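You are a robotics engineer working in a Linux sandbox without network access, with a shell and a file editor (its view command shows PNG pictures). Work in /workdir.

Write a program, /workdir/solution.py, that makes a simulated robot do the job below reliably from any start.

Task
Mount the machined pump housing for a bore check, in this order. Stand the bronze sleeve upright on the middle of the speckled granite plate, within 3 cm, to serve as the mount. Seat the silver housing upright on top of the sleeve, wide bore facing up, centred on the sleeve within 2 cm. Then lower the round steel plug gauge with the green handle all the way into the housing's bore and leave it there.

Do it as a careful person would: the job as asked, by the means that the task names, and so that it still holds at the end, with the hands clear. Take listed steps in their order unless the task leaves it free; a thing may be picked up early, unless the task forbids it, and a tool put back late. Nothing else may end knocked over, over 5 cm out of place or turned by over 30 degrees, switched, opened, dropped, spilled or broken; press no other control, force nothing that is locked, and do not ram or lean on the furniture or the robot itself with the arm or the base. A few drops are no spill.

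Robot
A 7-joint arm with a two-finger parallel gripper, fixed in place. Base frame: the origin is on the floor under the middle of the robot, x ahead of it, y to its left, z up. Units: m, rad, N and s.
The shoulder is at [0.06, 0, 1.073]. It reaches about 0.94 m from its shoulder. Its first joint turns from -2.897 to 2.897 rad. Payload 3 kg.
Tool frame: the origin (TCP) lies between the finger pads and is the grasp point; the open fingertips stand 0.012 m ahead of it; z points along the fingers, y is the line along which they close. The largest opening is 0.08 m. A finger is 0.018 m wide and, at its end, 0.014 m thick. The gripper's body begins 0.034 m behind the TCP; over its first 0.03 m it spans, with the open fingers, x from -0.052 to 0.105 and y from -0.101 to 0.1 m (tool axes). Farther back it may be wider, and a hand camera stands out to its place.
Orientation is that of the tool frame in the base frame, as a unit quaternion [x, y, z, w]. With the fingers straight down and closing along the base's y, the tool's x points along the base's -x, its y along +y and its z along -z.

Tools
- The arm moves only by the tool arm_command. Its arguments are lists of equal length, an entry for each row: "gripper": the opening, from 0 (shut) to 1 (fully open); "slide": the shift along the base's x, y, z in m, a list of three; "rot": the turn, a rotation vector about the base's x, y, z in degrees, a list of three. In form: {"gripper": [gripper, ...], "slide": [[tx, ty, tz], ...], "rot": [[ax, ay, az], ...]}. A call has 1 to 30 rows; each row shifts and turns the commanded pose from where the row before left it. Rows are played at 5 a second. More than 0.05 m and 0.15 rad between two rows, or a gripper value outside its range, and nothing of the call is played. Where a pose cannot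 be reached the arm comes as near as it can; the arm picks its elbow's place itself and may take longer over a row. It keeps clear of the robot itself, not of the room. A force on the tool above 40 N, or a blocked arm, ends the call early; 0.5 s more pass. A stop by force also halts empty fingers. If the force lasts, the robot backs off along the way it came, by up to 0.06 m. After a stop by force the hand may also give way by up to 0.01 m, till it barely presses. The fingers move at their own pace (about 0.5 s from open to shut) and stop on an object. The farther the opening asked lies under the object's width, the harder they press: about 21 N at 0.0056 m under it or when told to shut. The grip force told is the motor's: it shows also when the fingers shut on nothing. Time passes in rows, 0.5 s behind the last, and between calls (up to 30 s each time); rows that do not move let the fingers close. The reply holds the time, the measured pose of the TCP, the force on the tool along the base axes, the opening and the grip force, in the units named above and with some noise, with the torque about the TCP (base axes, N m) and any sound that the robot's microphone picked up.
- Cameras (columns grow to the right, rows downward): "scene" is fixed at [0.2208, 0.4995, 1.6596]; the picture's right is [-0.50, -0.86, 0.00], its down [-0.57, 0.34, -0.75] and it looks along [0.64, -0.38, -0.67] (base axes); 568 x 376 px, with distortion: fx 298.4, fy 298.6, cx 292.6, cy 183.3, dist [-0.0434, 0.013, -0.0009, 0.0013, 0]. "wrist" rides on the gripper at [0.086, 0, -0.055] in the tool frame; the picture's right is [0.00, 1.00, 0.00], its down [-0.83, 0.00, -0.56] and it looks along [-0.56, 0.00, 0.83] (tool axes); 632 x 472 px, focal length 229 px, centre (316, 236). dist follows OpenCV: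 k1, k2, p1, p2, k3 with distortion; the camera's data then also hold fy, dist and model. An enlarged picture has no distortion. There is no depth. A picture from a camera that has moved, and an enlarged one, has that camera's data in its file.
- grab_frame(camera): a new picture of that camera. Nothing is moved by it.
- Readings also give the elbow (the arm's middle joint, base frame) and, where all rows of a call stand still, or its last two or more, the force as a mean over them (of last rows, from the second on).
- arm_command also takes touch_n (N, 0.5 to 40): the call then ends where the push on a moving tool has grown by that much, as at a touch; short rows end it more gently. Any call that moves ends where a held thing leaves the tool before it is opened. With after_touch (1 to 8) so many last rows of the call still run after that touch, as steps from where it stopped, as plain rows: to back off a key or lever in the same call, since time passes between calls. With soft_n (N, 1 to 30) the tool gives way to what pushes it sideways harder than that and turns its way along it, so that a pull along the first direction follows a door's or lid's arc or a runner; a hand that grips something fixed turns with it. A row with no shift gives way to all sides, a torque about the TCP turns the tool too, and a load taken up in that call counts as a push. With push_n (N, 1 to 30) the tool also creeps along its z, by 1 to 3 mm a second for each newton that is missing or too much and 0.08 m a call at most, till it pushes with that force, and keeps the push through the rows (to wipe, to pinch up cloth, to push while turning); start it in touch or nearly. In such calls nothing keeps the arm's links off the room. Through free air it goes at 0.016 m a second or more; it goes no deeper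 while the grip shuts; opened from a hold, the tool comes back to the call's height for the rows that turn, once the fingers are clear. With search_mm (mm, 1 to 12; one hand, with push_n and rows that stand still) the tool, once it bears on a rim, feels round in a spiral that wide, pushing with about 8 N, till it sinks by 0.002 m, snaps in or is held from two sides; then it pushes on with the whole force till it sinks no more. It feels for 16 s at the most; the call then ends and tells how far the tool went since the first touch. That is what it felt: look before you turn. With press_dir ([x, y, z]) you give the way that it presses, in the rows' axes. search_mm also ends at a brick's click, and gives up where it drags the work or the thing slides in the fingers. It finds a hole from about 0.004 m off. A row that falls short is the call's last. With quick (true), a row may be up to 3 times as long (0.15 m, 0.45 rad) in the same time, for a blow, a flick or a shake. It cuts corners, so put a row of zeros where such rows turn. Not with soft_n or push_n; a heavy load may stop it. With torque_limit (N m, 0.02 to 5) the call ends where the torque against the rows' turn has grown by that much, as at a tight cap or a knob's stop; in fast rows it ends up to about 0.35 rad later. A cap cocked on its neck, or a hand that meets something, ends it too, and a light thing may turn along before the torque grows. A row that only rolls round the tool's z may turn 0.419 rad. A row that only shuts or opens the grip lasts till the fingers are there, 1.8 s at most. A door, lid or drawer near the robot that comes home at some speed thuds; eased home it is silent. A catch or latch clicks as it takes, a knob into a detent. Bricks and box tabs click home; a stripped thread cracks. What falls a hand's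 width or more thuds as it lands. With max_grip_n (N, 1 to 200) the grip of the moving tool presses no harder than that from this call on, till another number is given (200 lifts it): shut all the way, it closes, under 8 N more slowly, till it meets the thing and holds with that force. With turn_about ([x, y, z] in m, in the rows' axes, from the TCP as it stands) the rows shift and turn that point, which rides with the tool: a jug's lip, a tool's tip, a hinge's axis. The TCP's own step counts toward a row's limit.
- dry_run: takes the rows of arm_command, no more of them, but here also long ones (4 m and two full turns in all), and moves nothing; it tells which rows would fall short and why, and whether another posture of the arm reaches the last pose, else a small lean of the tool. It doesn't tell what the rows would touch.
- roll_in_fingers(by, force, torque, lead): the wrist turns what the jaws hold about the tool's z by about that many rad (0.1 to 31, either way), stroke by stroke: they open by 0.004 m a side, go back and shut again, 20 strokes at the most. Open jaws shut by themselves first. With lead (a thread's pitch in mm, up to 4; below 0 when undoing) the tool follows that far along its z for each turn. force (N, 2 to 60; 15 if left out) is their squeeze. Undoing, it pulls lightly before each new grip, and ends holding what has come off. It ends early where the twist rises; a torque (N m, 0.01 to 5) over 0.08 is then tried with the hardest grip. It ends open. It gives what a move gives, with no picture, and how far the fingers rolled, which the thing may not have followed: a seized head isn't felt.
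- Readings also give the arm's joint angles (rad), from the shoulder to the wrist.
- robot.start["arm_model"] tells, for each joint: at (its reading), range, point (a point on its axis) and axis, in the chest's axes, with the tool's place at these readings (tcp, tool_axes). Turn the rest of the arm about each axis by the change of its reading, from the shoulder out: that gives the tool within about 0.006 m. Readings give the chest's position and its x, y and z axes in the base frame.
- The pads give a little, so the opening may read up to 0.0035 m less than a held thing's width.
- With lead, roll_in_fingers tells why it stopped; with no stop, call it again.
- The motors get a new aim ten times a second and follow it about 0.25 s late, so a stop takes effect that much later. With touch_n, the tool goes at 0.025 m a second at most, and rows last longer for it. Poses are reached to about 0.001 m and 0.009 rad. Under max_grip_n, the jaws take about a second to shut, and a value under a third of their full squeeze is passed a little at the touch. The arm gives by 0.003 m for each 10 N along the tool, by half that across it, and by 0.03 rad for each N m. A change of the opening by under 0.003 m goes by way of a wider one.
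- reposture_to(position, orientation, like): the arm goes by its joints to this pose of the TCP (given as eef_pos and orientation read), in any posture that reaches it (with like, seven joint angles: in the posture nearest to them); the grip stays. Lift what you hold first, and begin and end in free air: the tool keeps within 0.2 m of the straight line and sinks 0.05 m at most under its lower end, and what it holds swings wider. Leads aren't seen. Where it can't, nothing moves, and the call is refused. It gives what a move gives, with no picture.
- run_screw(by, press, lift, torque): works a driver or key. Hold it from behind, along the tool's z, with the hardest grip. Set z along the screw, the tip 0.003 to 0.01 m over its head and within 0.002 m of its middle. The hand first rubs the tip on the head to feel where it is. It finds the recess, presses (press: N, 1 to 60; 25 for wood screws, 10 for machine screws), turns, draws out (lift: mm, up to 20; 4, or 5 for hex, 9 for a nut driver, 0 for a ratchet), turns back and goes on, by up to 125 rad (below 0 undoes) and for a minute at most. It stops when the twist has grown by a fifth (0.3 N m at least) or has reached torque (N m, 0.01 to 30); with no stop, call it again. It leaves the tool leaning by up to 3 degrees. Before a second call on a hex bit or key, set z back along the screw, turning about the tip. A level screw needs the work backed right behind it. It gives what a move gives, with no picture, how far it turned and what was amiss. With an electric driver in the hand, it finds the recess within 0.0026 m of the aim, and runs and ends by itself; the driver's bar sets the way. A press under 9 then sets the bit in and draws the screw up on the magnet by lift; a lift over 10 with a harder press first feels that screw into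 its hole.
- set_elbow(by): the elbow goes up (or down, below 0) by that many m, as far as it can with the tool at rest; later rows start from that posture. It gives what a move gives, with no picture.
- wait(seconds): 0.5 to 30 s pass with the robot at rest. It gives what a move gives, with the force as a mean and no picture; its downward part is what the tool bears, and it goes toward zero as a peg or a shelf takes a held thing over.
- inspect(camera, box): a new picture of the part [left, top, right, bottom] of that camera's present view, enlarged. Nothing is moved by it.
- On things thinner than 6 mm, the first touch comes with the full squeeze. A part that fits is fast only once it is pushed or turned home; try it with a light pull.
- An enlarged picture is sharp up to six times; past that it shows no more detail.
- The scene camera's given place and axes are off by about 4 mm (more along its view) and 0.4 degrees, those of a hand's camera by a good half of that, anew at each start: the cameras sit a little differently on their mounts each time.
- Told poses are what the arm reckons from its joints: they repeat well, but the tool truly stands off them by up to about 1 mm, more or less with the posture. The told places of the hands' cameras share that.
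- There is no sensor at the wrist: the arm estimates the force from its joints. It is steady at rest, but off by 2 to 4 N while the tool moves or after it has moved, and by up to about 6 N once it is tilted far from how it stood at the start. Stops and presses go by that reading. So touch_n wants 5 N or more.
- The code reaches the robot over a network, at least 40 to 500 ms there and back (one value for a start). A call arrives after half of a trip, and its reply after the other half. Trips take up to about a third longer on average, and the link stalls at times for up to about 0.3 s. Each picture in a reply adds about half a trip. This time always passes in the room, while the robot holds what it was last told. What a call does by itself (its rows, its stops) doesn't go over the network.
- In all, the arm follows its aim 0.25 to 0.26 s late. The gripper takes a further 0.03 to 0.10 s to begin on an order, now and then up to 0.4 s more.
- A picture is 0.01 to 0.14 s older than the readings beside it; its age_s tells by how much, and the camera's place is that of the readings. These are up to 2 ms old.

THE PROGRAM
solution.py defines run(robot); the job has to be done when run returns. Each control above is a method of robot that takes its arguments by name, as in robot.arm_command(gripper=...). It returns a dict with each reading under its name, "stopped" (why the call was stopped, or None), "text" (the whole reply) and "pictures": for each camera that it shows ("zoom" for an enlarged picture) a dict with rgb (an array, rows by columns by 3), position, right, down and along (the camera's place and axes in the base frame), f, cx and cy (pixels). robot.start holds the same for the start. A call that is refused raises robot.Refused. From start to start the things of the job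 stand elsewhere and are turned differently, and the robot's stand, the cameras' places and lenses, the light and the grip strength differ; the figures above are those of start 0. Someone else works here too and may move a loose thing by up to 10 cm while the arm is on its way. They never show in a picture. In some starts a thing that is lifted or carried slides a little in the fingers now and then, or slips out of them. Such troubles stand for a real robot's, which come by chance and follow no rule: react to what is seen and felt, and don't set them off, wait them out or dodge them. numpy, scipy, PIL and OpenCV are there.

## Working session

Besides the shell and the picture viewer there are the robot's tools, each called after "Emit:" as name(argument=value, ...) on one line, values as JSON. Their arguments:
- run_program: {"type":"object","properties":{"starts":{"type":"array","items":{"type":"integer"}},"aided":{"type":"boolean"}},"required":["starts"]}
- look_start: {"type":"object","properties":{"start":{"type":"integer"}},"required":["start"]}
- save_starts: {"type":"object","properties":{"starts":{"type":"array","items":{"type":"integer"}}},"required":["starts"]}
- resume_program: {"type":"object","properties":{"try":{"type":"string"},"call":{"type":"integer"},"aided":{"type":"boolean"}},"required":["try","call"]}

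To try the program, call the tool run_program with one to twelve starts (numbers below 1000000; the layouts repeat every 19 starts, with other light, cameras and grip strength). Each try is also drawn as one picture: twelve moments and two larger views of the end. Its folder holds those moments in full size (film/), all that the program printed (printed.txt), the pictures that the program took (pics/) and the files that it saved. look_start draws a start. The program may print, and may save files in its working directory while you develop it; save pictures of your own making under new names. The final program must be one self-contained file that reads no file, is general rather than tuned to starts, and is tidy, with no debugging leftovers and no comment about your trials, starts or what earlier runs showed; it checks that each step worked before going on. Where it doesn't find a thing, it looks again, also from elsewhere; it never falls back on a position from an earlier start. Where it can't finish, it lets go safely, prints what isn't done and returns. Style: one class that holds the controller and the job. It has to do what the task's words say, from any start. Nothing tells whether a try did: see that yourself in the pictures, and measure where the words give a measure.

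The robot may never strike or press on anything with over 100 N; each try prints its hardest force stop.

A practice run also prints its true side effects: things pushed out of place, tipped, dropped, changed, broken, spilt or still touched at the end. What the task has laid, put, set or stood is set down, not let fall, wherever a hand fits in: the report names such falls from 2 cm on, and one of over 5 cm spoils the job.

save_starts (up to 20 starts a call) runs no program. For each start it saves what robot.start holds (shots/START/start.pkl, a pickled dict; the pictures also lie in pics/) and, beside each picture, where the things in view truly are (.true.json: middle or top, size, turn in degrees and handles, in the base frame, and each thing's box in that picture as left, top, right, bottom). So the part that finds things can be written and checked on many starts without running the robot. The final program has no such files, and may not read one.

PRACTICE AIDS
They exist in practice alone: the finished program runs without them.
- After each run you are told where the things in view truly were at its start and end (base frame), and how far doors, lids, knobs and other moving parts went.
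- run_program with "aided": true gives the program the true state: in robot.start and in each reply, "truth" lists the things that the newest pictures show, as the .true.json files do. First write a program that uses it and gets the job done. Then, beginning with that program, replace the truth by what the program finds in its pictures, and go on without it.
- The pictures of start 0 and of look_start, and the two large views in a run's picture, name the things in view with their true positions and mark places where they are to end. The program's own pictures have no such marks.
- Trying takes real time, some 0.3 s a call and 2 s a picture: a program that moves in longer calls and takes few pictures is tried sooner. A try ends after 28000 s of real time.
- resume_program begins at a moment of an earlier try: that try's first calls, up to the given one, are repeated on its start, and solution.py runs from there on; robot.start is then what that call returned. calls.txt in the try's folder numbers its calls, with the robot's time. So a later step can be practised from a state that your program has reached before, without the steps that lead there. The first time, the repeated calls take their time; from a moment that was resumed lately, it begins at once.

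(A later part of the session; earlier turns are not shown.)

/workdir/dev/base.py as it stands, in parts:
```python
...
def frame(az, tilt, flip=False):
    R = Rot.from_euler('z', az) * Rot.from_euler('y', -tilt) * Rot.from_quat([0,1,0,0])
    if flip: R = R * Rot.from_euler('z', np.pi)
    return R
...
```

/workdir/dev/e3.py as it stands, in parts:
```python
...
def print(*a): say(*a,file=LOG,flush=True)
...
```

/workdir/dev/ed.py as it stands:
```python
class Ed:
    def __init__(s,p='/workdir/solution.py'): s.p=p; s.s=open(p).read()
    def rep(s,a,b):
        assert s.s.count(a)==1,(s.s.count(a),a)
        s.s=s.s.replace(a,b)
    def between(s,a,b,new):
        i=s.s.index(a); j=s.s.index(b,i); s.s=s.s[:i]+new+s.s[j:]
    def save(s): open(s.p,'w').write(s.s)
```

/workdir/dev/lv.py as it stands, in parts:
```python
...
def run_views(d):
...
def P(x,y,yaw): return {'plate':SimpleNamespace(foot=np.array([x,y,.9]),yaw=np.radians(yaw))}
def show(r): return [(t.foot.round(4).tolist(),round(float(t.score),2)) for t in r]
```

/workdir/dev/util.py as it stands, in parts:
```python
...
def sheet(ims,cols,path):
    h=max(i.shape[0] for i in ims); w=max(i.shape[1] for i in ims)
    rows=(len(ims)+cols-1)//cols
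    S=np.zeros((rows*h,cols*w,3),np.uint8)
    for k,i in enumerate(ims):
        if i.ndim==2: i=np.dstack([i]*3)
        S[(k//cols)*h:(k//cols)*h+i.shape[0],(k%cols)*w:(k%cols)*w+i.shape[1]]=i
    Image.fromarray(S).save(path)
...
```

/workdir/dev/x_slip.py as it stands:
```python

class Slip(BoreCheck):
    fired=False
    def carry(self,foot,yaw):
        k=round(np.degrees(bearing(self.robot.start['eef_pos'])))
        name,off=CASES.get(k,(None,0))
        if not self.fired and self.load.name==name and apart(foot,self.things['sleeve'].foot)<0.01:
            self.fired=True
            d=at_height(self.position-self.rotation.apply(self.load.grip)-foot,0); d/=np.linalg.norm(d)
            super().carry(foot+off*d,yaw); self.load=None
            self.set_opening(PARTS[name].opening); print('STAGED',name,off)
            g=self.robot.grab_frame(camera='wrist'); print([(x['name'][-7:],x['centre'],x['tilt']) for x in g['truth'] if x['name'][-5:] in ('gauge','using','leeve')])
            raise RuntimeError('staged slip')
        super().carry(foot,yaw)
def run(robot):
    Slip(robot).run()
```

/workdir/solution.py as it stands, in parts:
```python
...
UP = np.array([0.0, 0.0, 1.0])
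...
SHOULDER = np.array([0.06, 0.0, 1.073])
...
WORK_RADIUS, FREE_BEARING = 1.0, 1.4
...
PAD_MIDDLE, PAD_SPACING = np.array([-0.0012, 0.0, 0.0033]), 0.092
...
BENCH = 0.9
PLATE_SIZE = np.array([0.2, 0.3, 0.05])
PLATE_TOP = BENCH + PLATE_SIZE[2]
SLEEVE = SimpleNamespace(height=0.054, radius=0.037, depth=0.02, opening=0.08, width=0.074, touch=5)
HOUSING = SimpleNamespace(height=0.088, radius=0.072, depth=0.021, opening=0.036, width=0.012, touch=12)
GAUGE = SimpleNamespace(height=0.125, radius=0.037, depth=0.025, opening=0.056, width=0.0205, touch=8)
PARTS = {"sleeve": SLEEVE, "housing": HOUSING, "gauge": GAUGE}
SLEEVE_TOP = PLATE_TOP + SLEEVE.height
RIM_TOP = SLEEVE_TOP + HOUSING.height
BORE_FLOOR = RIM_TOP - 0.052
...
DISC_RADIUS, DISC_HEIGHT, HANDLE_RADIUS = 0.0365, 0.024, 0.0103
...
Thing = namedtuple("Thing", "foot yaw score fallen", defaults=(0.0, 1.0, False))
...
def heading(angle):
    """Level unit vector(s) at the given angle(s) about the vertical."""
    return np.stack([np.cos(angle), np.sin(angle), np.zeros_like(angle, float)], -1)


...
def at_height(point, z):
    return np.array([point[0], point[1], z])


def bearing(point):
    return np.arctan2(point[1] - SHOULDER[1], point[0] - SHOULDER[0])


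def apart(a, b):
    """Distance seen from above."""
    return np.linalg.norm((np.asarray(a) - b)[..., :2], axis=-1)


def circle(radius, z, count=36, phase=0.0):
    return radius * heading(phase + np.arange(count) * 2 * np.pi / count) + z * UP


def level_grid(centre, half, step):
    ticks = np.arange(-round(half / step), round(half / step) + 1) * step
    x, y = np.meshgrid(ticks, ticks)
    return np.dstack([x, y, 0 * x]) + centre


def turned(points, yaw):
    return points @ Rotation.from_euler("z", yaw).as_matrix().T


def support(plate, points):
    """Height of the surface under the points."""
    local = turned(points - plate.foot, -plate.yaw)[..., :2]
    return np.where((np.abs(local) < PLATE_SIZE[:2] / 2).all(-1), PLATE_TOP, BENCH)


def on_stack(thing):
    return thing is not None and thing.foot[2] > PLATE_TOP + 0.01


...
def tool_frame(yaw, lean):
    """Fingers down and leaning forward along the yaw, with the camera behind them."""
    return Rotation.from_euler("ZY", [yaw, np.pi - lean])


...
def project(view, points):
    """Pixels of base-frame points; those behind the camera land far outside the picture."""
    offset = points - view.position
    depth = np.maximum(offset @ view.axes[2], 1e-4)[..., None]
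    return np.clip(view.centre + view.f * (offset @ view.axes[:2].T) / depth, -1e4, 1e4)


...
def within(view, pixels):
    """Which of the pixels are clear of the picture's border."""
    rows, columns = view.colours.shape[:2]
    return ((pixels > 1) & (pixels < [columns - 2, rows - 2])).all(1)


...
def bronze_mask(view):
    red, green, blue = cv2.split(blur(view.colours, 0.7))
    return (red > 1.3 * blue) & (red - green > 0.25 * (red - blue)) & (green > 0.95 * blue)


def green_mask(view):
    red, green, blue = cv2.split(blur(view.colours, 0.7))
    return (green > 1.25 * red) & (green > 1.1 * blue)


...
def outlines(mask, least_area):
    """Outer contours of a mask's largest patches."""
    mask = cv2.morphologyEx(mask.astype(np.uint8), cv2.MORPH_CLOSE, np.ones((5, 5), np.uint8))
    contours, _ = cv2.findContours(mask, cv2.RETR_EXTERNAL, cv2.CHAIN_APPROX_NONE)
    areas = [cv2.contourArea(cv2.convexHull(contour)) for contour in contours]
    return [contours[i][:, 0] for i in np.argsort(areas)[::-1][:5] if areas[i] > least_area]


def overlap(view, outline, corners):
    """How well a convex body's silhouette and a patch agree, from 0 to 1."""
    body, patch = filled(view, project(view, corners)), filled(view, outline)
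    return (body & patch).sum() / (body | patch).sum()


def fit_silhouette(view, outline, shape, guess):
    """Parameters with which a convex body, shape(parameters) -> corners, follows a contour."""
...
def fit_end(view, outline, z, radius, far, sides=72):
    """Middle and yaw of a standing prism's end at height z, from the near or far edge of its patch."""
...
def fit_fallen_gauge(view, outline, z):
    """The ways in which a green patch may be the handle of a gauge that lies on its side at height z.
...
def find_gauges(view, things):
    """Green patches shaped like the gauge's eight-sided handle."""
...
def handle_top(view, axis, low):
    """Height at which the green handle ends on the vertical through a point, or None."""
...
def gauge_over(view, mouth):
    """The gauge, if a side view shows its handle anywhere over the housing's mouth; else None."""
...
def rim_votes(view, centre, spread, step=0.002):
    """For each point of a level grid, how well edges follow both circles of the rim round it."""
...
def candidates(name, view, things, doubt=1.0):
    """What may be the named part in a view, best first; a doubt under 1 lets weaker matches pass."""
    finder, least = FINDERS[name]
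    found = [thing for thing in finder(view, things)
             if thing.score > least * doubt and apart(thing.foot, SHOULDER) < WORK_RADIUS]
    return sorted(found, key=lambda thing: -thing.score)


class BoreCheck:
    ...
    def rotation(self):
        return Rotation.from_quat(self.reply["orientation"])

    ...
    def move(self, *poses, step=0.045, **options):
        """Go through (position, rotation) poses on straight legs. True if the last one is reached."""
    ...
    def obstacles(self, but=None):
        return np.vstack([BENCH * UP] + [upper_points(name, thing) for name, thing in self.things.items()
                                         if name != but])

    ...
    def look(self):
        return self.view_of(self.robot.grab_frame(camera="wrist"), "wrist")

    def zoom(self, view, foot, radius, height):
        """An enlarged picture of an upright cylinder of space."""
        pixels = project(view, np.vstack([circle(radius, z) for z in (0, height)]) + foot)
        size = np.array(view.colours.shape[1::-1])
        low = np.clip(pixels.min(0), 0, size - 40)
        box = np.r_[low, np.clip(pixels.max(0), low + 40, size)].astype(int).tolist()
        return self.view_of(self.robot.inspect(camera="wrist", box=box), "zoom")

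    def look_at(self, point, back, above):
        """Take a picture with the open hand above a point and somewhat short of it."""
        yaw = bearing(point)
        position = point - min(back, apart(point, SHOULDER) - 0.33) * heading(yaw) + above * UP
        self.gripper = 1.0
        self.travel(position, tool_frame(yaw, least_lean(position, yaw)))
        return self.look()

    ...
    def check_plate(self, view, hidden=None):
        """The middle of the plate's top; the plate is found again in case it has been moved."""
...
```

```bash
cd /workdir/dev; cp sol_v050.py ../solution.py; cat > t50.py <<'E'
from lv import *
V=run_views('050_start12')
ims=[]
for n in (89,90,92,97,98,100,149,152,156,157,159,161):
    v=V[n]; im=cv2.resize(v.rgb,None,fx=354/v.rgb.shape[0],fy=354/v.rgb.shape[0])[:,:474].copy()
    cv2.putText(im,f'{n} {v.tcp.round(3)}',(3,16),0,.5,(255,255,0),1); ims.append(im)
sheet(ims,4,'o.png')
v=V[90]
mount,_=fit_end(v,outlines(bronze_mask(v),400)[0],PLATE_TOP,SLEEVE.radius,far=False)
hs=[t for t in candidates('housing',v,P(.658,.176,-137)) if on_stack(t)]
print(mount,show(hs),gauge_over(v,at_height(mount,RIM_TOP)))
E
python t50.py
```

```text
[0.6615 0.1741 0.95  ] [([0.6614, 0.1715, 1.004], 0.66)] None
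```

View /workdir/dev/o.png

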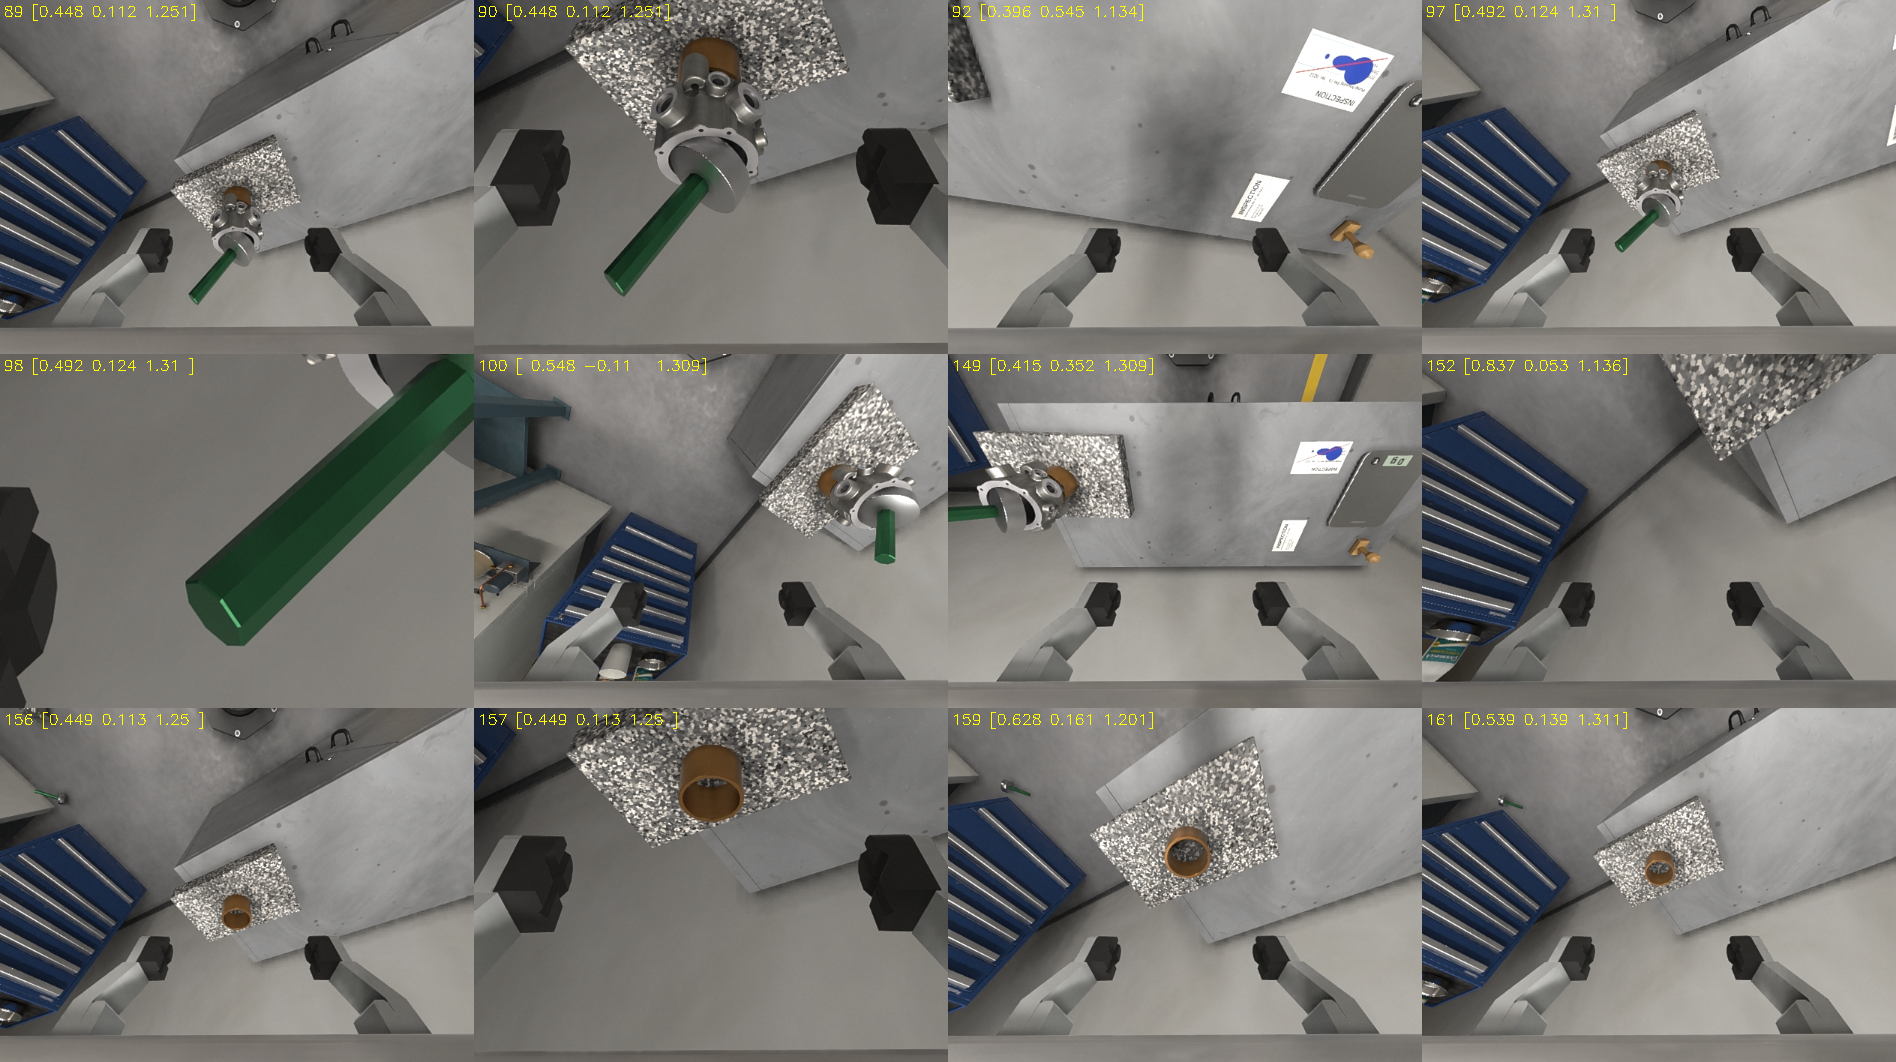

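```bash
cd /workdir/dev; cat > t50.py <<'E'
from lv import *
ims=[]
for s in (3,8,11):
    V=run_views(f'050_start{s}')
    ks=[k for k in V if V[k].cam=='wrist']
    for n in (ks[-1],ks[-9],ks[-8]):
        v=V[n]; im=v.rgb.copy()
        cv2.putText(im,f'{s} {n} {v.tcp.round(3)}',(3,16),0,.5,(255,255,0),1); ims.append(im)
sheet(ims,3,'o.png')
E
python t50.py
```

```text
(no output)
```

View /workdir/dev/o.png

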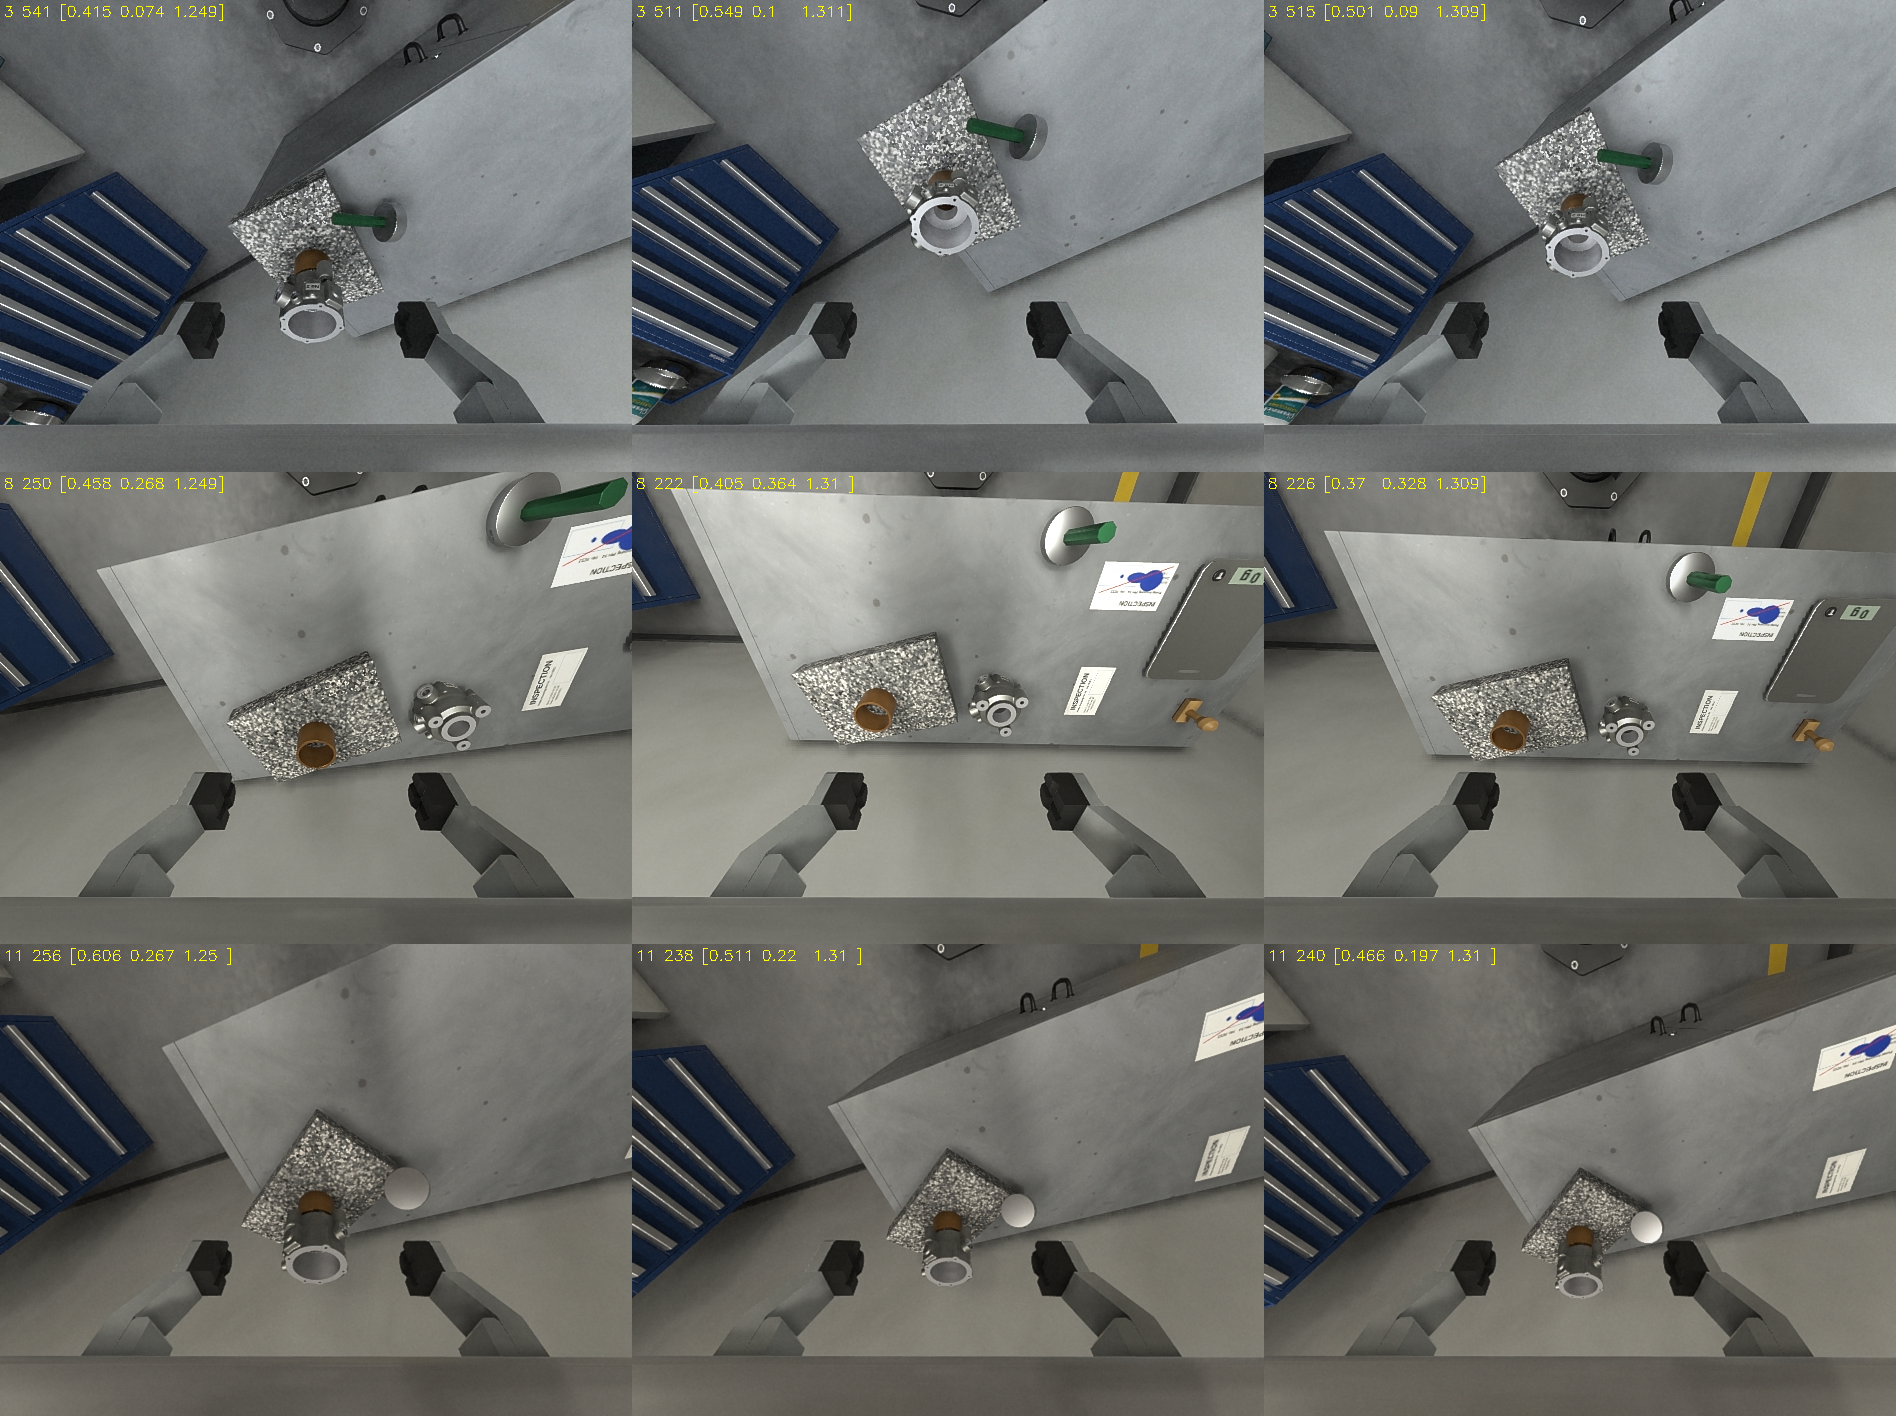

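```bash
cd /workdir/dev; cp sol_v050.py ../solution.py; cat > edit52.py <<'E'
from ed import Ed
e=Ed()
e.rep('''from collections import namedtuple
''','''from collections import namedtuple
from itertools import product
''')
e.rep('''FALLEN_TILT = np.radians(105)
''','''UPRIGHT_TILT = np.radians(7)
''')
e.rep('''"foot yaw score fallen", defaults=(0.0, 1.0, False))''','''"foot yaw score tilt", defaults=(0.0, 1.0, 0.0))''')
e.between('''def on_stack(thing):''','''def upper_points''','''def on_stack(thing):
    return thing is not None and thing.foot[2] > SLEEVE_TOP - 0.005


def placed(points, thing):
    """Where a thing's own points, given from its foot, are in the base frame."""
    return Rotation.from_euler("ZY", [thing.yaw, thing.tilt]).apply(points) + thing.foot


''')
e.rep('''        return turned(level_grid(UP, 0.5, 0.05).reshape(-1, 3) * PLATE_SIZE, thing.yaw) + thing.foot
''','''        return placed(level_grid(UP, 0.5, 0.05).reshape(-1, 3) * PLATE_SIZE, thing)
''')
e.rep('''def unproject(view, pixels, z):
    """Where the rays through the pixels meet the level plane at height z."""
    ray = (pixels - view.centre) / view.f @ view.axes[:2] + view.axes[2]
''','''def rays(view, pixels):
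    """Lines of sight through the pixels, each as long as it takes to reach a depth of 1."""
    return (pixels - view.centre) / view.f @ view.axes[:2] + view.axes[2]


def unproject(view, pixels, z):
    """Where the rays through the pixels meet the level plane at height z."""
    ray = rays(view, pixels)
''')
e.rep('''    ray = (np.mean(middles, 0) - view.centre) / view.f @ view.axes[:2] + view.axes[2]
    return rotation.inv().apply(view.position + depth * ray - position) - PAD_MIDDLE''','''    return rotation.inv().apply(view.position + depth * rays(view, np.mean(middles, 0)) - position) - PAD_MIDDLE''')
e.between('''def fit_silhouette(''','''def fit_end(''','''def fit_silhouettes(sightings, shape, guess):
    """Parameters with which a convex body, shape(parameters) -> corners, follows the (view, contour) pairs."""
    sightings = [(view, outline[within(view, outline)]) for view, outline in sightings]
    count = np.mean([len(pixels) for _, pixels in sightings])
    if count < 12:
        return np.array(guess)

    def gaps(corners, pixels):
        corners = corners[cv2.convexHull(corners.astype(np.float32), returnPoints=False)[:, 0]]
        normals = (np.roll(corners, -1, 0) - corners) @ [[0, -1], [1, 0]]
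        normals /= np.linalg.norm(normals, axis=1, keepdims=True) + 1e-9
        return (pixels @ normals.T - (corners * normals).sum(1)).max(1) + 0.5

    def all_gaps(parameters):
        return np.hstack([gaps(project(view, shape(parameters)), pixels) for view, pixels in sightings])

    for loss in ("soft_l1", "cauchy"):
        guess = least_squares(all_gaps, guess, loss=loss, f_scale=0.5 + 0.002 * count, x_scale="jac", max_nfev=25).x
    return guess


''')
e.rep('''fit_silhouette(view, outline, lambda xy''','''fit_silhouettes([(view, outline)], lambda xy''')
e.between('''def fit_fallen_gauge(''','''def handle_top(''','''def find_gauges(view, things):
    """Green patches shaped like the standing gauge's eight-sided handle."""
    for outline in outlines(green_mask(view), 40):
        for z in [things["gauge"].foot[2]] if on_stack(things.get("gauge")) else [BENCH, PLATE_TOP]:
            top, yaw = fit_end(view, outline, z + GAUGE.height, HANDLE_RADIUS, far=True, sides=8)
            foot = at_height(top, z)
            handle = np.vstack([circle(HANDLE_RADIUS, h, 8, yaw) for h in (DISC_HEIGHT, GAUGE.height)])
            if support(things["plate"], foot) == min(z, PLATE_TOP):
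                yield Thing(foot, yaw, overlap(view, outline, handle + foot))


def fit_handle(sightings):
    """Both ends of the rod that several (view, contour) pairs show, the lower first, and how well it fits."""
    def rod(parameters):
        yaw, tilt, half = parameters[3:]
        ends = np.vstack([circle(HANDLE_RADIUS, z, 16) for z in (-half, half)])
        return placed(ends, Thing(parameters[:3], yaw, tilt=tilt))

    crosses, normals = [], []
    for view, outline in sightings:
        middle = outline.mean(0)
        _, spread, directions = np.linalg.svd(outline - middle, full_matrices=False)
        ray = rays(view, middle)
        crosses.append(np.cross(np.eye(3), ray))
        normals.append(np.cross(ray, rays(view, middle + directions[0])) * (spread[0] - spread[1]))
    offsets = [cross @ view.position for cross, (view, _) in zip(crosses, sightings)]
    middle = np.linalg.lstsq(np.vstack(crosses), np.hstack(offsets), rcond=None)[0]
    x, y, z = np.linalg.svd(normals)[2][-1]
    fit = fit_silhouettes(sightings, rod, [*middle, np.arctan2(y, x), np.arccos(z), 0.045])
    ends = rod(fit).reshape(2, -1, 3).mean(1)
    return ends[ends[:, 2].argsort()], np.mean([overlap(view, outline, rod(fit)) for view, outline in sightings])


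def find_lying_gauge(views, plate):
    """The gauge, however it lies, from several views of its handle. Its yaw is the way that it tilts.

    The disc is taken to be at the handle's lower end, unless it has no room there.
    """
    found = []
    for patches in product(*(outlines(green_mask(view), 40)[:2] for view in views)):
        ends, score = fit_handle(list(zip(views, patches)))
        for root, top in (ends, ends[::-1]):
            length = np.linalg.norm(top - root)
            x, y, z = axis = (top - root) / max(length, 1e-6)
            gauge = Thing(top - GAUGE.height * axis, np.arctan2(y, x), score, np.arccos(z))
            disc = placed(circle(0.6 * DISC_RADIUS, DISC_HEIGHT / 2), gauge)
            if (score > 0.7 and 0.05 < length < 0.115 and apart(top, SHOULDER) < WORK_RADIUS
                    and (disc[:, 2] > support(plate, disc)).all()):
                found.append(gauge)
                break
    return max(found, key=lambda gauge: gauge.score, default=None)


''')
e.between('''def gauge_over(''','''def rim_votes(''','')
e.save()
E
python edit52.py; cat > t51.py <<'E'
from lv import *
import time
def go(d,ks,pl):
    V=run_views(d); t=time.time()
    g=find_lying_gauge([V[k] for k in ks],Thing(np.array([*pl[:2],.9]),np.radians(pl[2])))
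    print(d,ks,g and (placed(0.0625*UP,g),np.degrees([g.yaw,g.tilt]),round(g.score,2)),round(time.time()-t,2))
go('050_start3',(541,511,515),(.629,.12,-51))
go('050_start3',(541,511),(.629,.12,-51))
go('050_start8',(250,222,226),(.632,.388,60))
go('050_start12',(89,97,100),(.658,.176,-137))
go('050_start12',(89,97),(.658,.176,-137))
E
python t51.py
```

```text
050_start3 (541, 511, 515) (array([0.5133, 0.191 , 0.951 ]), array([-91.7554,  76.3164]), np.float64(0.94)) 0.18
050_start3 (541, 511) (array([0.5134, 0.1909, 0.9511]), array([-91.7868,  76.2794]), np.float64(0.93)) 0.02
050_start8 (250, 222, 226) (array([0.1977, 0.4195, 0.9583]), array([-122.6333,    0.5067]), np.float64(0.92)) 0.05
050_start12 (89, 97, 100) (array([0.6715, 0.1447, 1.1389]), array([-75.5946,  36.9353]), np.float64(0.94)) 0.04
050_start12 (89, 97) (array([0.6712, 0.1442, 1.1399]), array([-78.5287,  36.0053]), np.float64(0.94)) 0.04
```

```bash
cd /workdir/dev; cat > edit53.py <<'E'
from ed import Ed
e=Ed()
e.rep('''    found = []
    for patches in product(*(outlines(green_mask(view), 40)[:2] for view in views)):
        ends, score = fit_handle(list(zip(views, patches)))
''','''    patches = [[(view, outline) for outline in outlines(green_mask(view), 40) if within(view, outline).all()][:2]
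               for view in views]
    found = []
    for sightings in product(*patches):
        ends, score = fit_handle(sightings)
''')
e.rep('def find_lying_gauge','def find_gauge_pose')
e.rep('''    def spot(self, name, view, doubt=1.0):
        """Find a part in a view and make sure of it in an enlarged picture. None if it isn't there."""
        part = PARTS[name]
''','''    def triangulate(self, view):
        """Find the gauge, however it lies, in this view and two more from nearby. None if it isn't there."""
        if not outlines(green_mask(view), 40):
            return None
        views, position, rotation = [view], self.position, self.rotation
        for backward in heading(bearing(position) + np.radians([150, 210])):
            self.move((position + 0.06 * backward + 0.02 * UP, rotation))
            views.append(self.look())
        self.move((position, rotation))
        gauge = find_gauge_pose(views, self.things["plate"])
        if gauge:
            self.things["gauge"] = gauge
        return gauge

    def spot(self, name, view, doubt=1.0):
        """Find a part in a view and make sure of it in an enlarged picture. None if it isn't there."""
        part = PARTS[name]
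        if name == "gauge" and (name in self.homes or self.misses[name]):
            gauge = self.triangulate(view)
            if not gauge or gauge.tilt > UPRIGHT_TILT:
                return gauge
''')
e.between('''        view = self.look_at(foot, 0.22, 0.35)''','''    # Handling''','''        wide = self.look_at(foot, 0.22, 0.35)
        stack = np.vstack([circle(HOUSING.radius, z - BENCH) for z in (SLEEVE_TOP, RIM_TOP)]) + foot
        middle = self.check_plate(wide, hidden=stack)
        view = self.zoom(wide, middle, 0.085, 0.26)
        bronze = outlines(bronze_mask(view), 400)
        if not bronze:
            return 0
        mount, _ = fit_end(view, bronze[0], PLATE_TOP, SLEEVE.radius, far=False)
        housings = [thing for thing in candidates("housing", view, self.things) if on_stack(thing)]
        housing = housings[0] if housings else Thing(at_height(mount, SLEEVE_TOP))
        top = handle_top(view, housing.foot, RIM_TOP + 0.02)
        gauge_in = top and max(top - GAUGE.height, self.gauge_left_at) < BORE_FLOOR + 0.003
        gauge_on = gauge_in or "gauge" in self.homes and on_stack(self.triangulate(wide))
        if not housings and not gauge_on:
            if not any(apart(thing.foot, mount) < 0.01 for thing in candidates("sleeve", view, self.things)):
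                return 0
            self.things["sleeve"] = Thing(mount)
            return int(apart(mount, middle) < 0.018)
        self.things.update(sleeve=Thing(mount), housing=housing)
        if apart(mount, middle) > 0.026:
            return 0
        if apart(housing.foot, mount) > (0.018 if gauge_on else 0.012):
            return 1
        return 3 if gauge_in else 2

''')
e.rep('''            if thing.fallen:''','''            if thing.tilt:''')
e.rep('''        points = self.obstacles()
        frames = [tool_frame(yaw, np.radians(lean)) * Rotation.from_euler("x", np.radians(side))
''','''        points, axis = self.obstacles(), placed(UP, gauge) - gauge.foot
        frames = [Rotation.from_rotvec(np.radians(side) * axis) * tool_frame(yaw, np.radians(lean))
''')
e.save()
E
python edit53.py; cp ../solution.py sol_v051.py; cd ..; awk 'length>120' solution.py; cat dev/sol_v051.py dev/x_slip.py > solution.py; echo "CASES={-1:('gauge',0),51:('gauge',0.006),76:('gauge',0.018),59:('gauge',0.035),58:('gauge',0.004),96:('gauge',0.008),74:('gauge',0.012),32:('gauge',0.045),29:('gauge',0.09),-11:('gauge',0.01)}" >> solution.py
```

```text
(no output)
```

Emit:
run_program(starts=[0,1,2,3,4,5,8,10,11,12], aided=true)

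```text
start 0: the program ran to its end; ended at 132 s after 94 calls; force stops 0; side effects: none; picture: runs/051_start0/film.png
truly, at the start (base frame, m): bronze sleeve middle [0.512, -0.065, 0.927], turned 178.0 degrees; granite surface plate middle [0.793, -0.259, 0.925], turned -119.0 degrees; machined pump housing middle [0.841, 0.024, 0.944], turned -73.0 degrees; plug gauge middle [0.698, 0.247, 0.962], turned -26.0 degrees; No 2 housing's bore top [0.843, 0.026, 0.934], turned -49.0 degrees
truly, at the end (base frame, m): bronze sleeve middle [0.79, -0.258, 0.977], turned 167.0 degrees; granite surface plate middle [0.793, -0.259, 0.925], turned -119.0 degrees; machined pump housing middle [0.787, -0.256, 1.048], turned -74.0 degrees; plug gauge middle [0.79, -0.254, 1.102], turned -86.0 degrees
truly, parts that move: parts scale tare button slides from 0 (shut) to 2 (open) mm: -0 at the start, -0 to -0 on the way, -0 at the end
STAGED gauge 0
[(' sleeve', [0.79, -0.258, 0.977], 0), ('housing', [0.787, -0.256, 1.048], 0), ('g gauge', [0.79, -0.254, 1.102], 0)]
Setback: staged slip [ 0.7885 -0.2546  1.2209]
Done: the sleeve stands on the middle of the plate
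Done: the housing is seated on the sleeve
Done: the gauge is all the way in the bore

start 1: the program ran to its end; ended at 204 s after 130 calls; force stops 0; side effects: none; picture: runs/051_start1/film.png
truly, at the start (base frame, m): bronze sleeve middle [0.525, -0.072, 0.927], turned -50.0 degrees; granite surface plate middle [0.773, -0.197, 0.925], turned 92.0 degrees; machined pump housing middle [0.893, 0.146, 0.944], turned -65.0 degrees; plug gauge middle [0.641, 0.186, 0.962], turned 169.0 degrees; No 2 housing's bore top [0.895, 0.148, 0.934], turned -41.0 degrees; blotted card middle [0.6, 0.3, 0.9], its own corners [[0.562, 0.363, 0.9], [0.562, 0.237, 0.9], [0.638, 0.236, 0.9], [0.638, 0.363, 0.9]], 100% lying open
truly, at the end (base frame, m): bronze sleeve middle [0.774, -0.198, 0.977], turned -57.0 degrees; granite surface plate middle [0.773, -0.197, 0.925], turned 92.0 degrees; machined pump housing middle [0.773, -0.199, 1.048], turned -69.0 degrees; plug gauge middle [0.775, -0.197, 1.102], turned 7.0 degrees
truly, parts that move: parts scale tare button slides from 0 (shut) to 2 (open) mm: -0 at the start, -0 to -0 on the way, -0 at the end
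STAGED gauge 0.006
[(' sleeve', [0.774, -0.198, 0.977], 0), ('housing', [0.773, -0.199, 1.048], 0), ('g gauge', [0.774, -0.203, 1.152], 9)]
Setback: staged slip [ 0.773  -0.1923  1.2255]
Done: the sleeve stands on the middle of the plate
Done: the housing is seated on the sleeve
Done: the gauge is all the way in the bore

start 2: the program ran to its end; ended at 211 s after 142 calls; force stops 0; side effects: none; picture: runs/051_start2/film.png
truly, at the start (base frame, m): bronze sleeve middle [0.441, 0.398, 0.927], turned -48.0 degrees; granite surface plate middle [0.672, 0.257, 0.925], turned 22.0 degrees; machined pump housing middle [0.583, 0.575, 0.944], turned -54.0 degrees; plug gauge middle [0.361, 0.658, 0.962], turned 116.0 degrees; No 2 housing's bore top [0.585, 0.578, 0.934], turned -30.0 degrees; blotted card middle [0.177, 0.601, 0.9], its own corners [[0.105, 0.619, 0.9], [0.195, 0.529, 0.9], [0.249, 0.583, 0.9], [0.159, 0.673, 0.9]], 100% lying open; parts scale tare button middle [0.101, 0.732, 0.919], slid to -0.0 (shut 0.0, open 0.002); parts scale middle [0.123, 0.832, 0.909], turned -45.0 degrees
truly, at the end (base frame, m): bronze sleeve middle [0.674, 0.26, 0.977], turned -72.0 degrees; granite surface plate middle [0.672, 0.257, 0.925], turned 22.0 degrees; machined pump housing middle [0.674, 0.259, 1.048], turned -110.0 degrees; plug gauge middle [0.677, 0.259, 1.102], turned 90.0 degrees
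truly, parts that move: parts scale tare button slides from 0 (shut) to 2 (open) mm: -0 at the start, -0 to -0 on the way, -0 at the end
STAGED gauge 0.018
[(' sleeve', [0.674, 0.26, 0.977], 0), ('housing', [0.674, 0.26, 1.048], 0), ('g gauge', [0.668, 0.275, 1.154], 0)]
Setback: staged slip [0.667  0.2749 1.2205]
Setback: the gauge stands askew on the rim [0.6696 0.2762 1.1909]
Done: the sleeve stands on the middle of the plate
Done: the housing is seated on the sleeve
Done: the gauge is all the way in the bore

start 3: the program ran to its end; ended at 212 s after 157 calls; force stops 0; side effects: none; picture: runs/051_start3/film.png
truly, at the start (base frame, m): bronze sleeve middle [0.249, 0.356, 0.927], turned -179.0 degrees; granite surface plate middle [0.629, 0.12, 0.925], turned -51.0 degrees; machined pump housing middle [0.59, 0.477, 0.944], turned 8.0 degrees; plug gauge middle [0.43, 0.389, 0.962], turned -73.0 degrees; No 2 housing's bore top [0.588, 0.479, 0.934], turned 32.0 degrees; blotted card middle [0.141, 0.566, 0.9], its own corners [[0.07, 0.584, 0.9], [0.159, 0.494, 0.9], [0.213, 0.548, 0.9], [0.123, 0.637, 0.9]], 100% lying open
truly, at the end (base frame, m): bronze sleeve middle [0.63, 0.117, 0.977], turned 130.0 degrees; granite surface plate middle [0.629, 0.12, 0.925], turned -51.0 degrees; machined pump housing middle [0.629, 0.114, 1.048], turned -34.0 degrees; plug gauge middle [0.629, 0.117, 1.102], turned -101.0 degrees; No 2 housing's bore top [0.629, 0.117, 1.038], turned -10.0 degrees
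truly, parts that move: parts scale tare button slides from 0 (shut) to 2 (open) mm: -0 at the start, -0 to -0 on the way, -0 at the end
STAGED gauge 0.035
[(' sleeve', [0.63, 0.117, 0.977], 0), ('housing', [0.629, 0.114, 1.048], 0), ('g gauge', [0.616, 0.149, 1.154], 0)]
Setback: staged slip [0.6164 0.149  1.2209]
Setback: the gauge stands askew on the rim [0.6162 0.1479 1.1919]
Setback while freeing the hand: the gauge found no footing
Setback while freeing the hand: the gauge found no footing
Done: the sleeve stands on the middle of the plate
Done: the housing is seated on the sleeve
Done: the gauge is all the way in the bore

start 4: the program ran to its end; ended at 189 s after 128 calls; force stops 0; side effects: none; picture: runs/051_start4/film.png
truly, at the start (base frame, m): bronze sleeve middle [0.409, 0.289, 0.927], turned -132.0 degrees; granite surface plate middle [0.734, 0.344, 0.925], turned 33.0 degrees; machined pump housing middle [0.5, 0.582, 0.944], turned 114.0 degrees; plug gauge middle [0.282, 0.467, 0.962], turned -117.0 degrees; No 2 housing's bore top [0.498, 0.58, 0.934], turned 138.0 degrees; blotted card middle [0.177, 0.601, 0.9], its own corners [[0.105, 0.619, 0.9], [0.195, 0.529, 0.9], [0.248, 0.583, 0.9], [0.159, 0.673, 0.9]], 100% lying open
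truly, at the end (base frame, m): bronze sleeve middle [0.734, 0.338, 0.977], turned -145.0 degrees; granite surface plate middle [0.734, 0.344, 0.925], turned 33.0 degrees; machined pump housing middle [0.728, 0.331, 1.048], turned 65.0 degrees; plug gauge middle [0.725, 0.331, 1.102], turned 49.0 degrees
truly, parts that move: parts scale tare button slides from 0 (shut) to 2 (open) mm: -0 at the start, -0 to -0 on the way, -0 at the end
STAGED gauge 0.004
[(' sleeve', [0.734, 0.337, 0.977], 0), ('housing', [0.736, 0.339, 1.048], 0), ('g gauge', [0.737, 0.333, 1.151], 7)]
Setback: staged slip [0.7297 0.3407 1.2207]
Done: the sleeve stands on the middle of the plate
Done: the housing is seated on the sleeve
Done: the gauge is all the way in the bore

start 5: the program ran to its end; ended at 241 s after 134 calls; force stops 0; side effects: none; picture: runs/051_start5/film.png
truly, at the start (base frame, m): bronze sleeve middle [0.421, 0.47, 0.927], turned 125.0 degrees; granite surface plate middle [0.631, 0.266, 0.925], turned 152.0 degrees; machined pump housing middle [0.576, 0.543, 0.944], turned 149.0 degrees; plug gauge middle [0.455, 0.725, 0.962], turned 136.0 degrees; blotted card middle [0.212, 0.636, 0.9], its own corners [[0.14, 0.654, 0.9], [0.23, 0.565, 0.9], [0.284, 0.618, 0.9], [0.194, 0.708, 0.9]], 100% lying open; parts scale tare button middle [0.129, 0.775, 0.919], slid to -0.0 (shut 0.0, open 0.002)
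truly, at the end (base frame, m): bronze sleeve middle [0.638, 0.267, 0.977], turned 98.0 degrees; granite surface plate middle [0.631, 0.266, 0.925], turned 152.0 degrees; machined pump housing middle [0.642, 0.257, 1.048], turned 147.0 degrees; plug gauge middle [0.641, 0.254, 1.102], turned 93.0 degrees
truly, parts that move: parts scale tare button slides from 0 (shut) to 2 (open) mm: -0 at the start, -0 to -0 on the way, -0 at the end
Setback: the gauge slipped out of the fingers [0.4784 0.6599 1.0495]
STAGED gauge 0.008
[(' sleeve', [0.637, 0.267, 0.977], 0), ('housing', [0.639, 0.267, 1.048], 0), ('g gauge', [0.64, 0.259, 1.15], 5)]
Setback: staged slip [0.6353 0.2692 1.22  ]
Done: the sleeve stands on the middle of the plate
Done: the housing is seated on the sleeve
Done: the gauge is all the way in the bore

start 8: the program ran to its end; ended at 299 s after 192 calls; force stops 1, the hardest at 40 N; side effects: none; picture: runs/051_start8/film.png
truly, at the start (base frame, m): bronze sleeve middle [0.354, 0.255, 0.927], turned -166.0 degrees; granite surface plate middle [0.632, 0.388, 0.925], turned 60.0 degrees; machined pump housing middle [0.395, 0.613, 0.944], turned 162.0 degrees; plug gauge middle [0.196, 0.414, 0.962], turned 75.0 degrees; No 2 housing's bore top [0.395, 0.61, 0.934], turned -174.0 degrees; blotted card middle [0.141, 0.566, 0.9], its own corners [[0.07, 0.584, 0.9], [0.159, 0.494, 0.9], [0.213, 0.548, 0.9], [0.123, 0.637, 0.9]], 100% lying open; parts scale tare button middle [0.037, 0.638, 0.919], slid to -0.0 (shut 0.0, open 0.002); inspection card middle [0.295, 0.72, 0.901], turned -135.0 degrees; parts scale middle [0.059, 0.738, 0.909], turned -45.0 degrees
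truly, at the end (base frame, m): bronze sleeve middle [0.637, 0.389, 0.977], turned -172.0 degrees; granite surface plate middle [0.632, 0.388, 0.925], turned 60.0 degrees; machined pump housing middle [0.634, 0.381, 1.048], turned 163.0 degrees; plug gauge middle [0.634, 0.378, 1.102], turned 146.0 degrees
truly, parts that move: parts scale tare button slides from 0 (shut) to 2 (open) mm: -0 at the start, -0 to -0 on the way, -0 at the end
Setback: the housing slipped out of the fingers [0.4591 0.5416 1.0231]
Setback: the gauge slipped out of the fingers [0.253  0.422  1.0481]
STAGED gauge 0.012
[(' sleeve', [0.637, 0.389, 0.977], 0), ('housing', [0.637, 0.392, 1.048], 0), ('g gauge', [0.635, 0.391, 1.154], 8)]
Setback: staged slip [0.6292 0.3979 1.2213]
Setback: the arm was held up with the gauge [0.1907 0.3974 1.0427]
Setback while freeing the hand: the gauge slipped out of the fingers
Done: the sleeve stands on the middle of the plate
Done: the housing is seated on the sleeve
Done: the gauge is all the way in the bore

start 10: the program ran to its end; ended at 496 s after 407 calls; force stops 0; side effects: none; picture: runs/051_start10/film.png
truly, at the start (base frame, m): bronze sleeve middle [0.638, 0.41, 0.927], turned -93.0 degrees; granite surface plate middle [0.716, 0.165, 0.925], turned 155.0 degrees; machined pump housing middle [0.527, 0.648, 0.944], turned 166.0 degrees; plug gauge middle [0.463, 0.359, 0.962], turned -32.0 degrees; No 2 housing's bore top [0.528, 0.645, 0.934], turned -170.0 degrees
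truly, at the end (base frame, m): bronze sleeve middle [0.713, 0.162, 0.977], turned -114.0 degrees; granite surface plate middle [0.716, 0.165, 0.925], turned 155.0 degrees; machined pump housing middle [0.714, 0.163, 1.048], turned 138.0 degrees; plug gauge middle [0.713, 0.16, 1.102], turned -143.0 degrees
truly, parts that move: parts scale tare button slides from 0 (shut) to 2 (open) mm: -0 at the start, -0 to -0 on the way, -0 at the end
STAGED gauge 0.045
[(' sleeve', [0.713, 0.162, 0.977], 0), ('housing', [0.714, 0.163, 1.048], 0), ('g gauge', [0.69, 0.209, 1.154], 8)]
Setback: staged slip [0.6944 0.2001 1.22  ]
Setback: no clear view of the gauge [0.4549 0.4203 1.193 ]
Setback: no clear view of the gauge [0.4468 0.4243 1.1888]
Setback: no clear view of the gauge [0.4577 0.4168 1.196 ]
Setback: no clear view of the gauge [0.4544 0.4168 1.1944]
Setback: no clear view of the gauge [0.4309 0.4364 1.1739]
Done: the sleeve stands on the middle of the plate
Done: the housing is seated on the sleeve
Done: the gauge is all the way in the bore

start 11: the program ran to its end; ended at 226 s after 125 calls; force stops 0; side effects: none; picture: runs/051_start11/film.png
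truly, at the start (base frame, m): bronze sleeve middle [0.393, 0.354, 0.927], turned -81.0 degrees; granite surface plate middle [0.8, 0.361, 0.925], turned 82.0 degrees; machined pump housing middle [0.462, 0.667, 0.944], turned 58.0 degrees; plug gauge middle [0.527, 0.494, 0.962], turned 154.0 degrees; No 2 housing's bore top [0.46, 0.668, 0.934], turned 82.0 degrees
truly, at the end (base frame, m): bronze sleeve middle [0.802, 0.363, 0.977], turned -102.0 degrees; granite surface plate middle [0.8, 0.361, 0.925], turned 82.0 degrees; machined pump housing middle [0.804, 0.362, 1.048], turned -17.0 degrees; plug gauge middle [0.804, 0.365, 1.102], turned -176.0 degrees; No 2 housing's bore top [0.804, 0.365, 1.038], turned 7.0 degrees
truly, parts that move: parts scale tare button slides from 0 (shut) to 2 (open) mm: -0 at the start, -0 to -0 on the way, -0 at the end
STAGED gauge 0.09
[(' sleeve', [0.802, 0.363, 0.977], 0), ('housing', [0.803, 0.362, 1.048], 0), ('g gauge', [0.748, 0.437, 1.012], 0)]
Setback: staged slip [0.7481 0.4356 1.2212]
Done: the sleeve stands on the middle of the plate
Done: the housing is seated on the sleeve
Done: the gauge is all the way in the bore

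start 12: the program ran to its end; ended at 309 s after 206 calls; force stops 0; side effects: none; picture: runs/051_start12/film.png
truly, at the start (base frame, m): bronze sleeve middle [0.433, 0.274, 0.927], turned 1.0 degrees; granite surface plate middle [0.658, 0.176, 0.925], turned -137.0 degrees; machined pump housing middle [0.507, 0.407, 0.944], turned -137.0 degrees; plug gauge middle [0.415, 0.575, 0.962], turned 50.0 degrees; No 2 housing's bore top [0.509, 0.406, 0.934], turned -113.0 degrees
truly, at the end (base frame, m): bronze sleeve middle [0.66, 0.176, 0.977], turned -20.0 degrees; granite surface plate middle [0.658, 0.176, 0.925], turned -137.0 degrees; machined pump housing middle [0.659, 0.175, 1.048], turned -126.0 degrees; plug gauge middle [0.662, 0.174, 1.102], turned 84.0 degrees
truly, parts that move: parts scale tare button slides from 0 (shut) to 2 (open) mm: -0 at the start, -0 to -0 on the way, -0 at the end
Setback: the housing slipped out of the fingers [0.5296 0.3429 1.0407]
Setback: the gauge slipped out of the fingers [0.474  0.4834 1.049 ]
Setback: the gauge slipped out of the fingers [0.4622 0.5032 1.0475]
STAGED gauge 0.01
[(' sleeve', [0.66, 0.176, 0.977], 0), ('housing', [0.658, 0.175, 1.048], 0), ('g gauge', [0.661, 0.175, 1.153], 8)]
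Setback: staged slip [0.657  0.1827 1.2208]
Done: the sleeve stands on the middle of the plate
Done: the housing is seated on the sleeve
Done: the gauge is all the way in the bore
```

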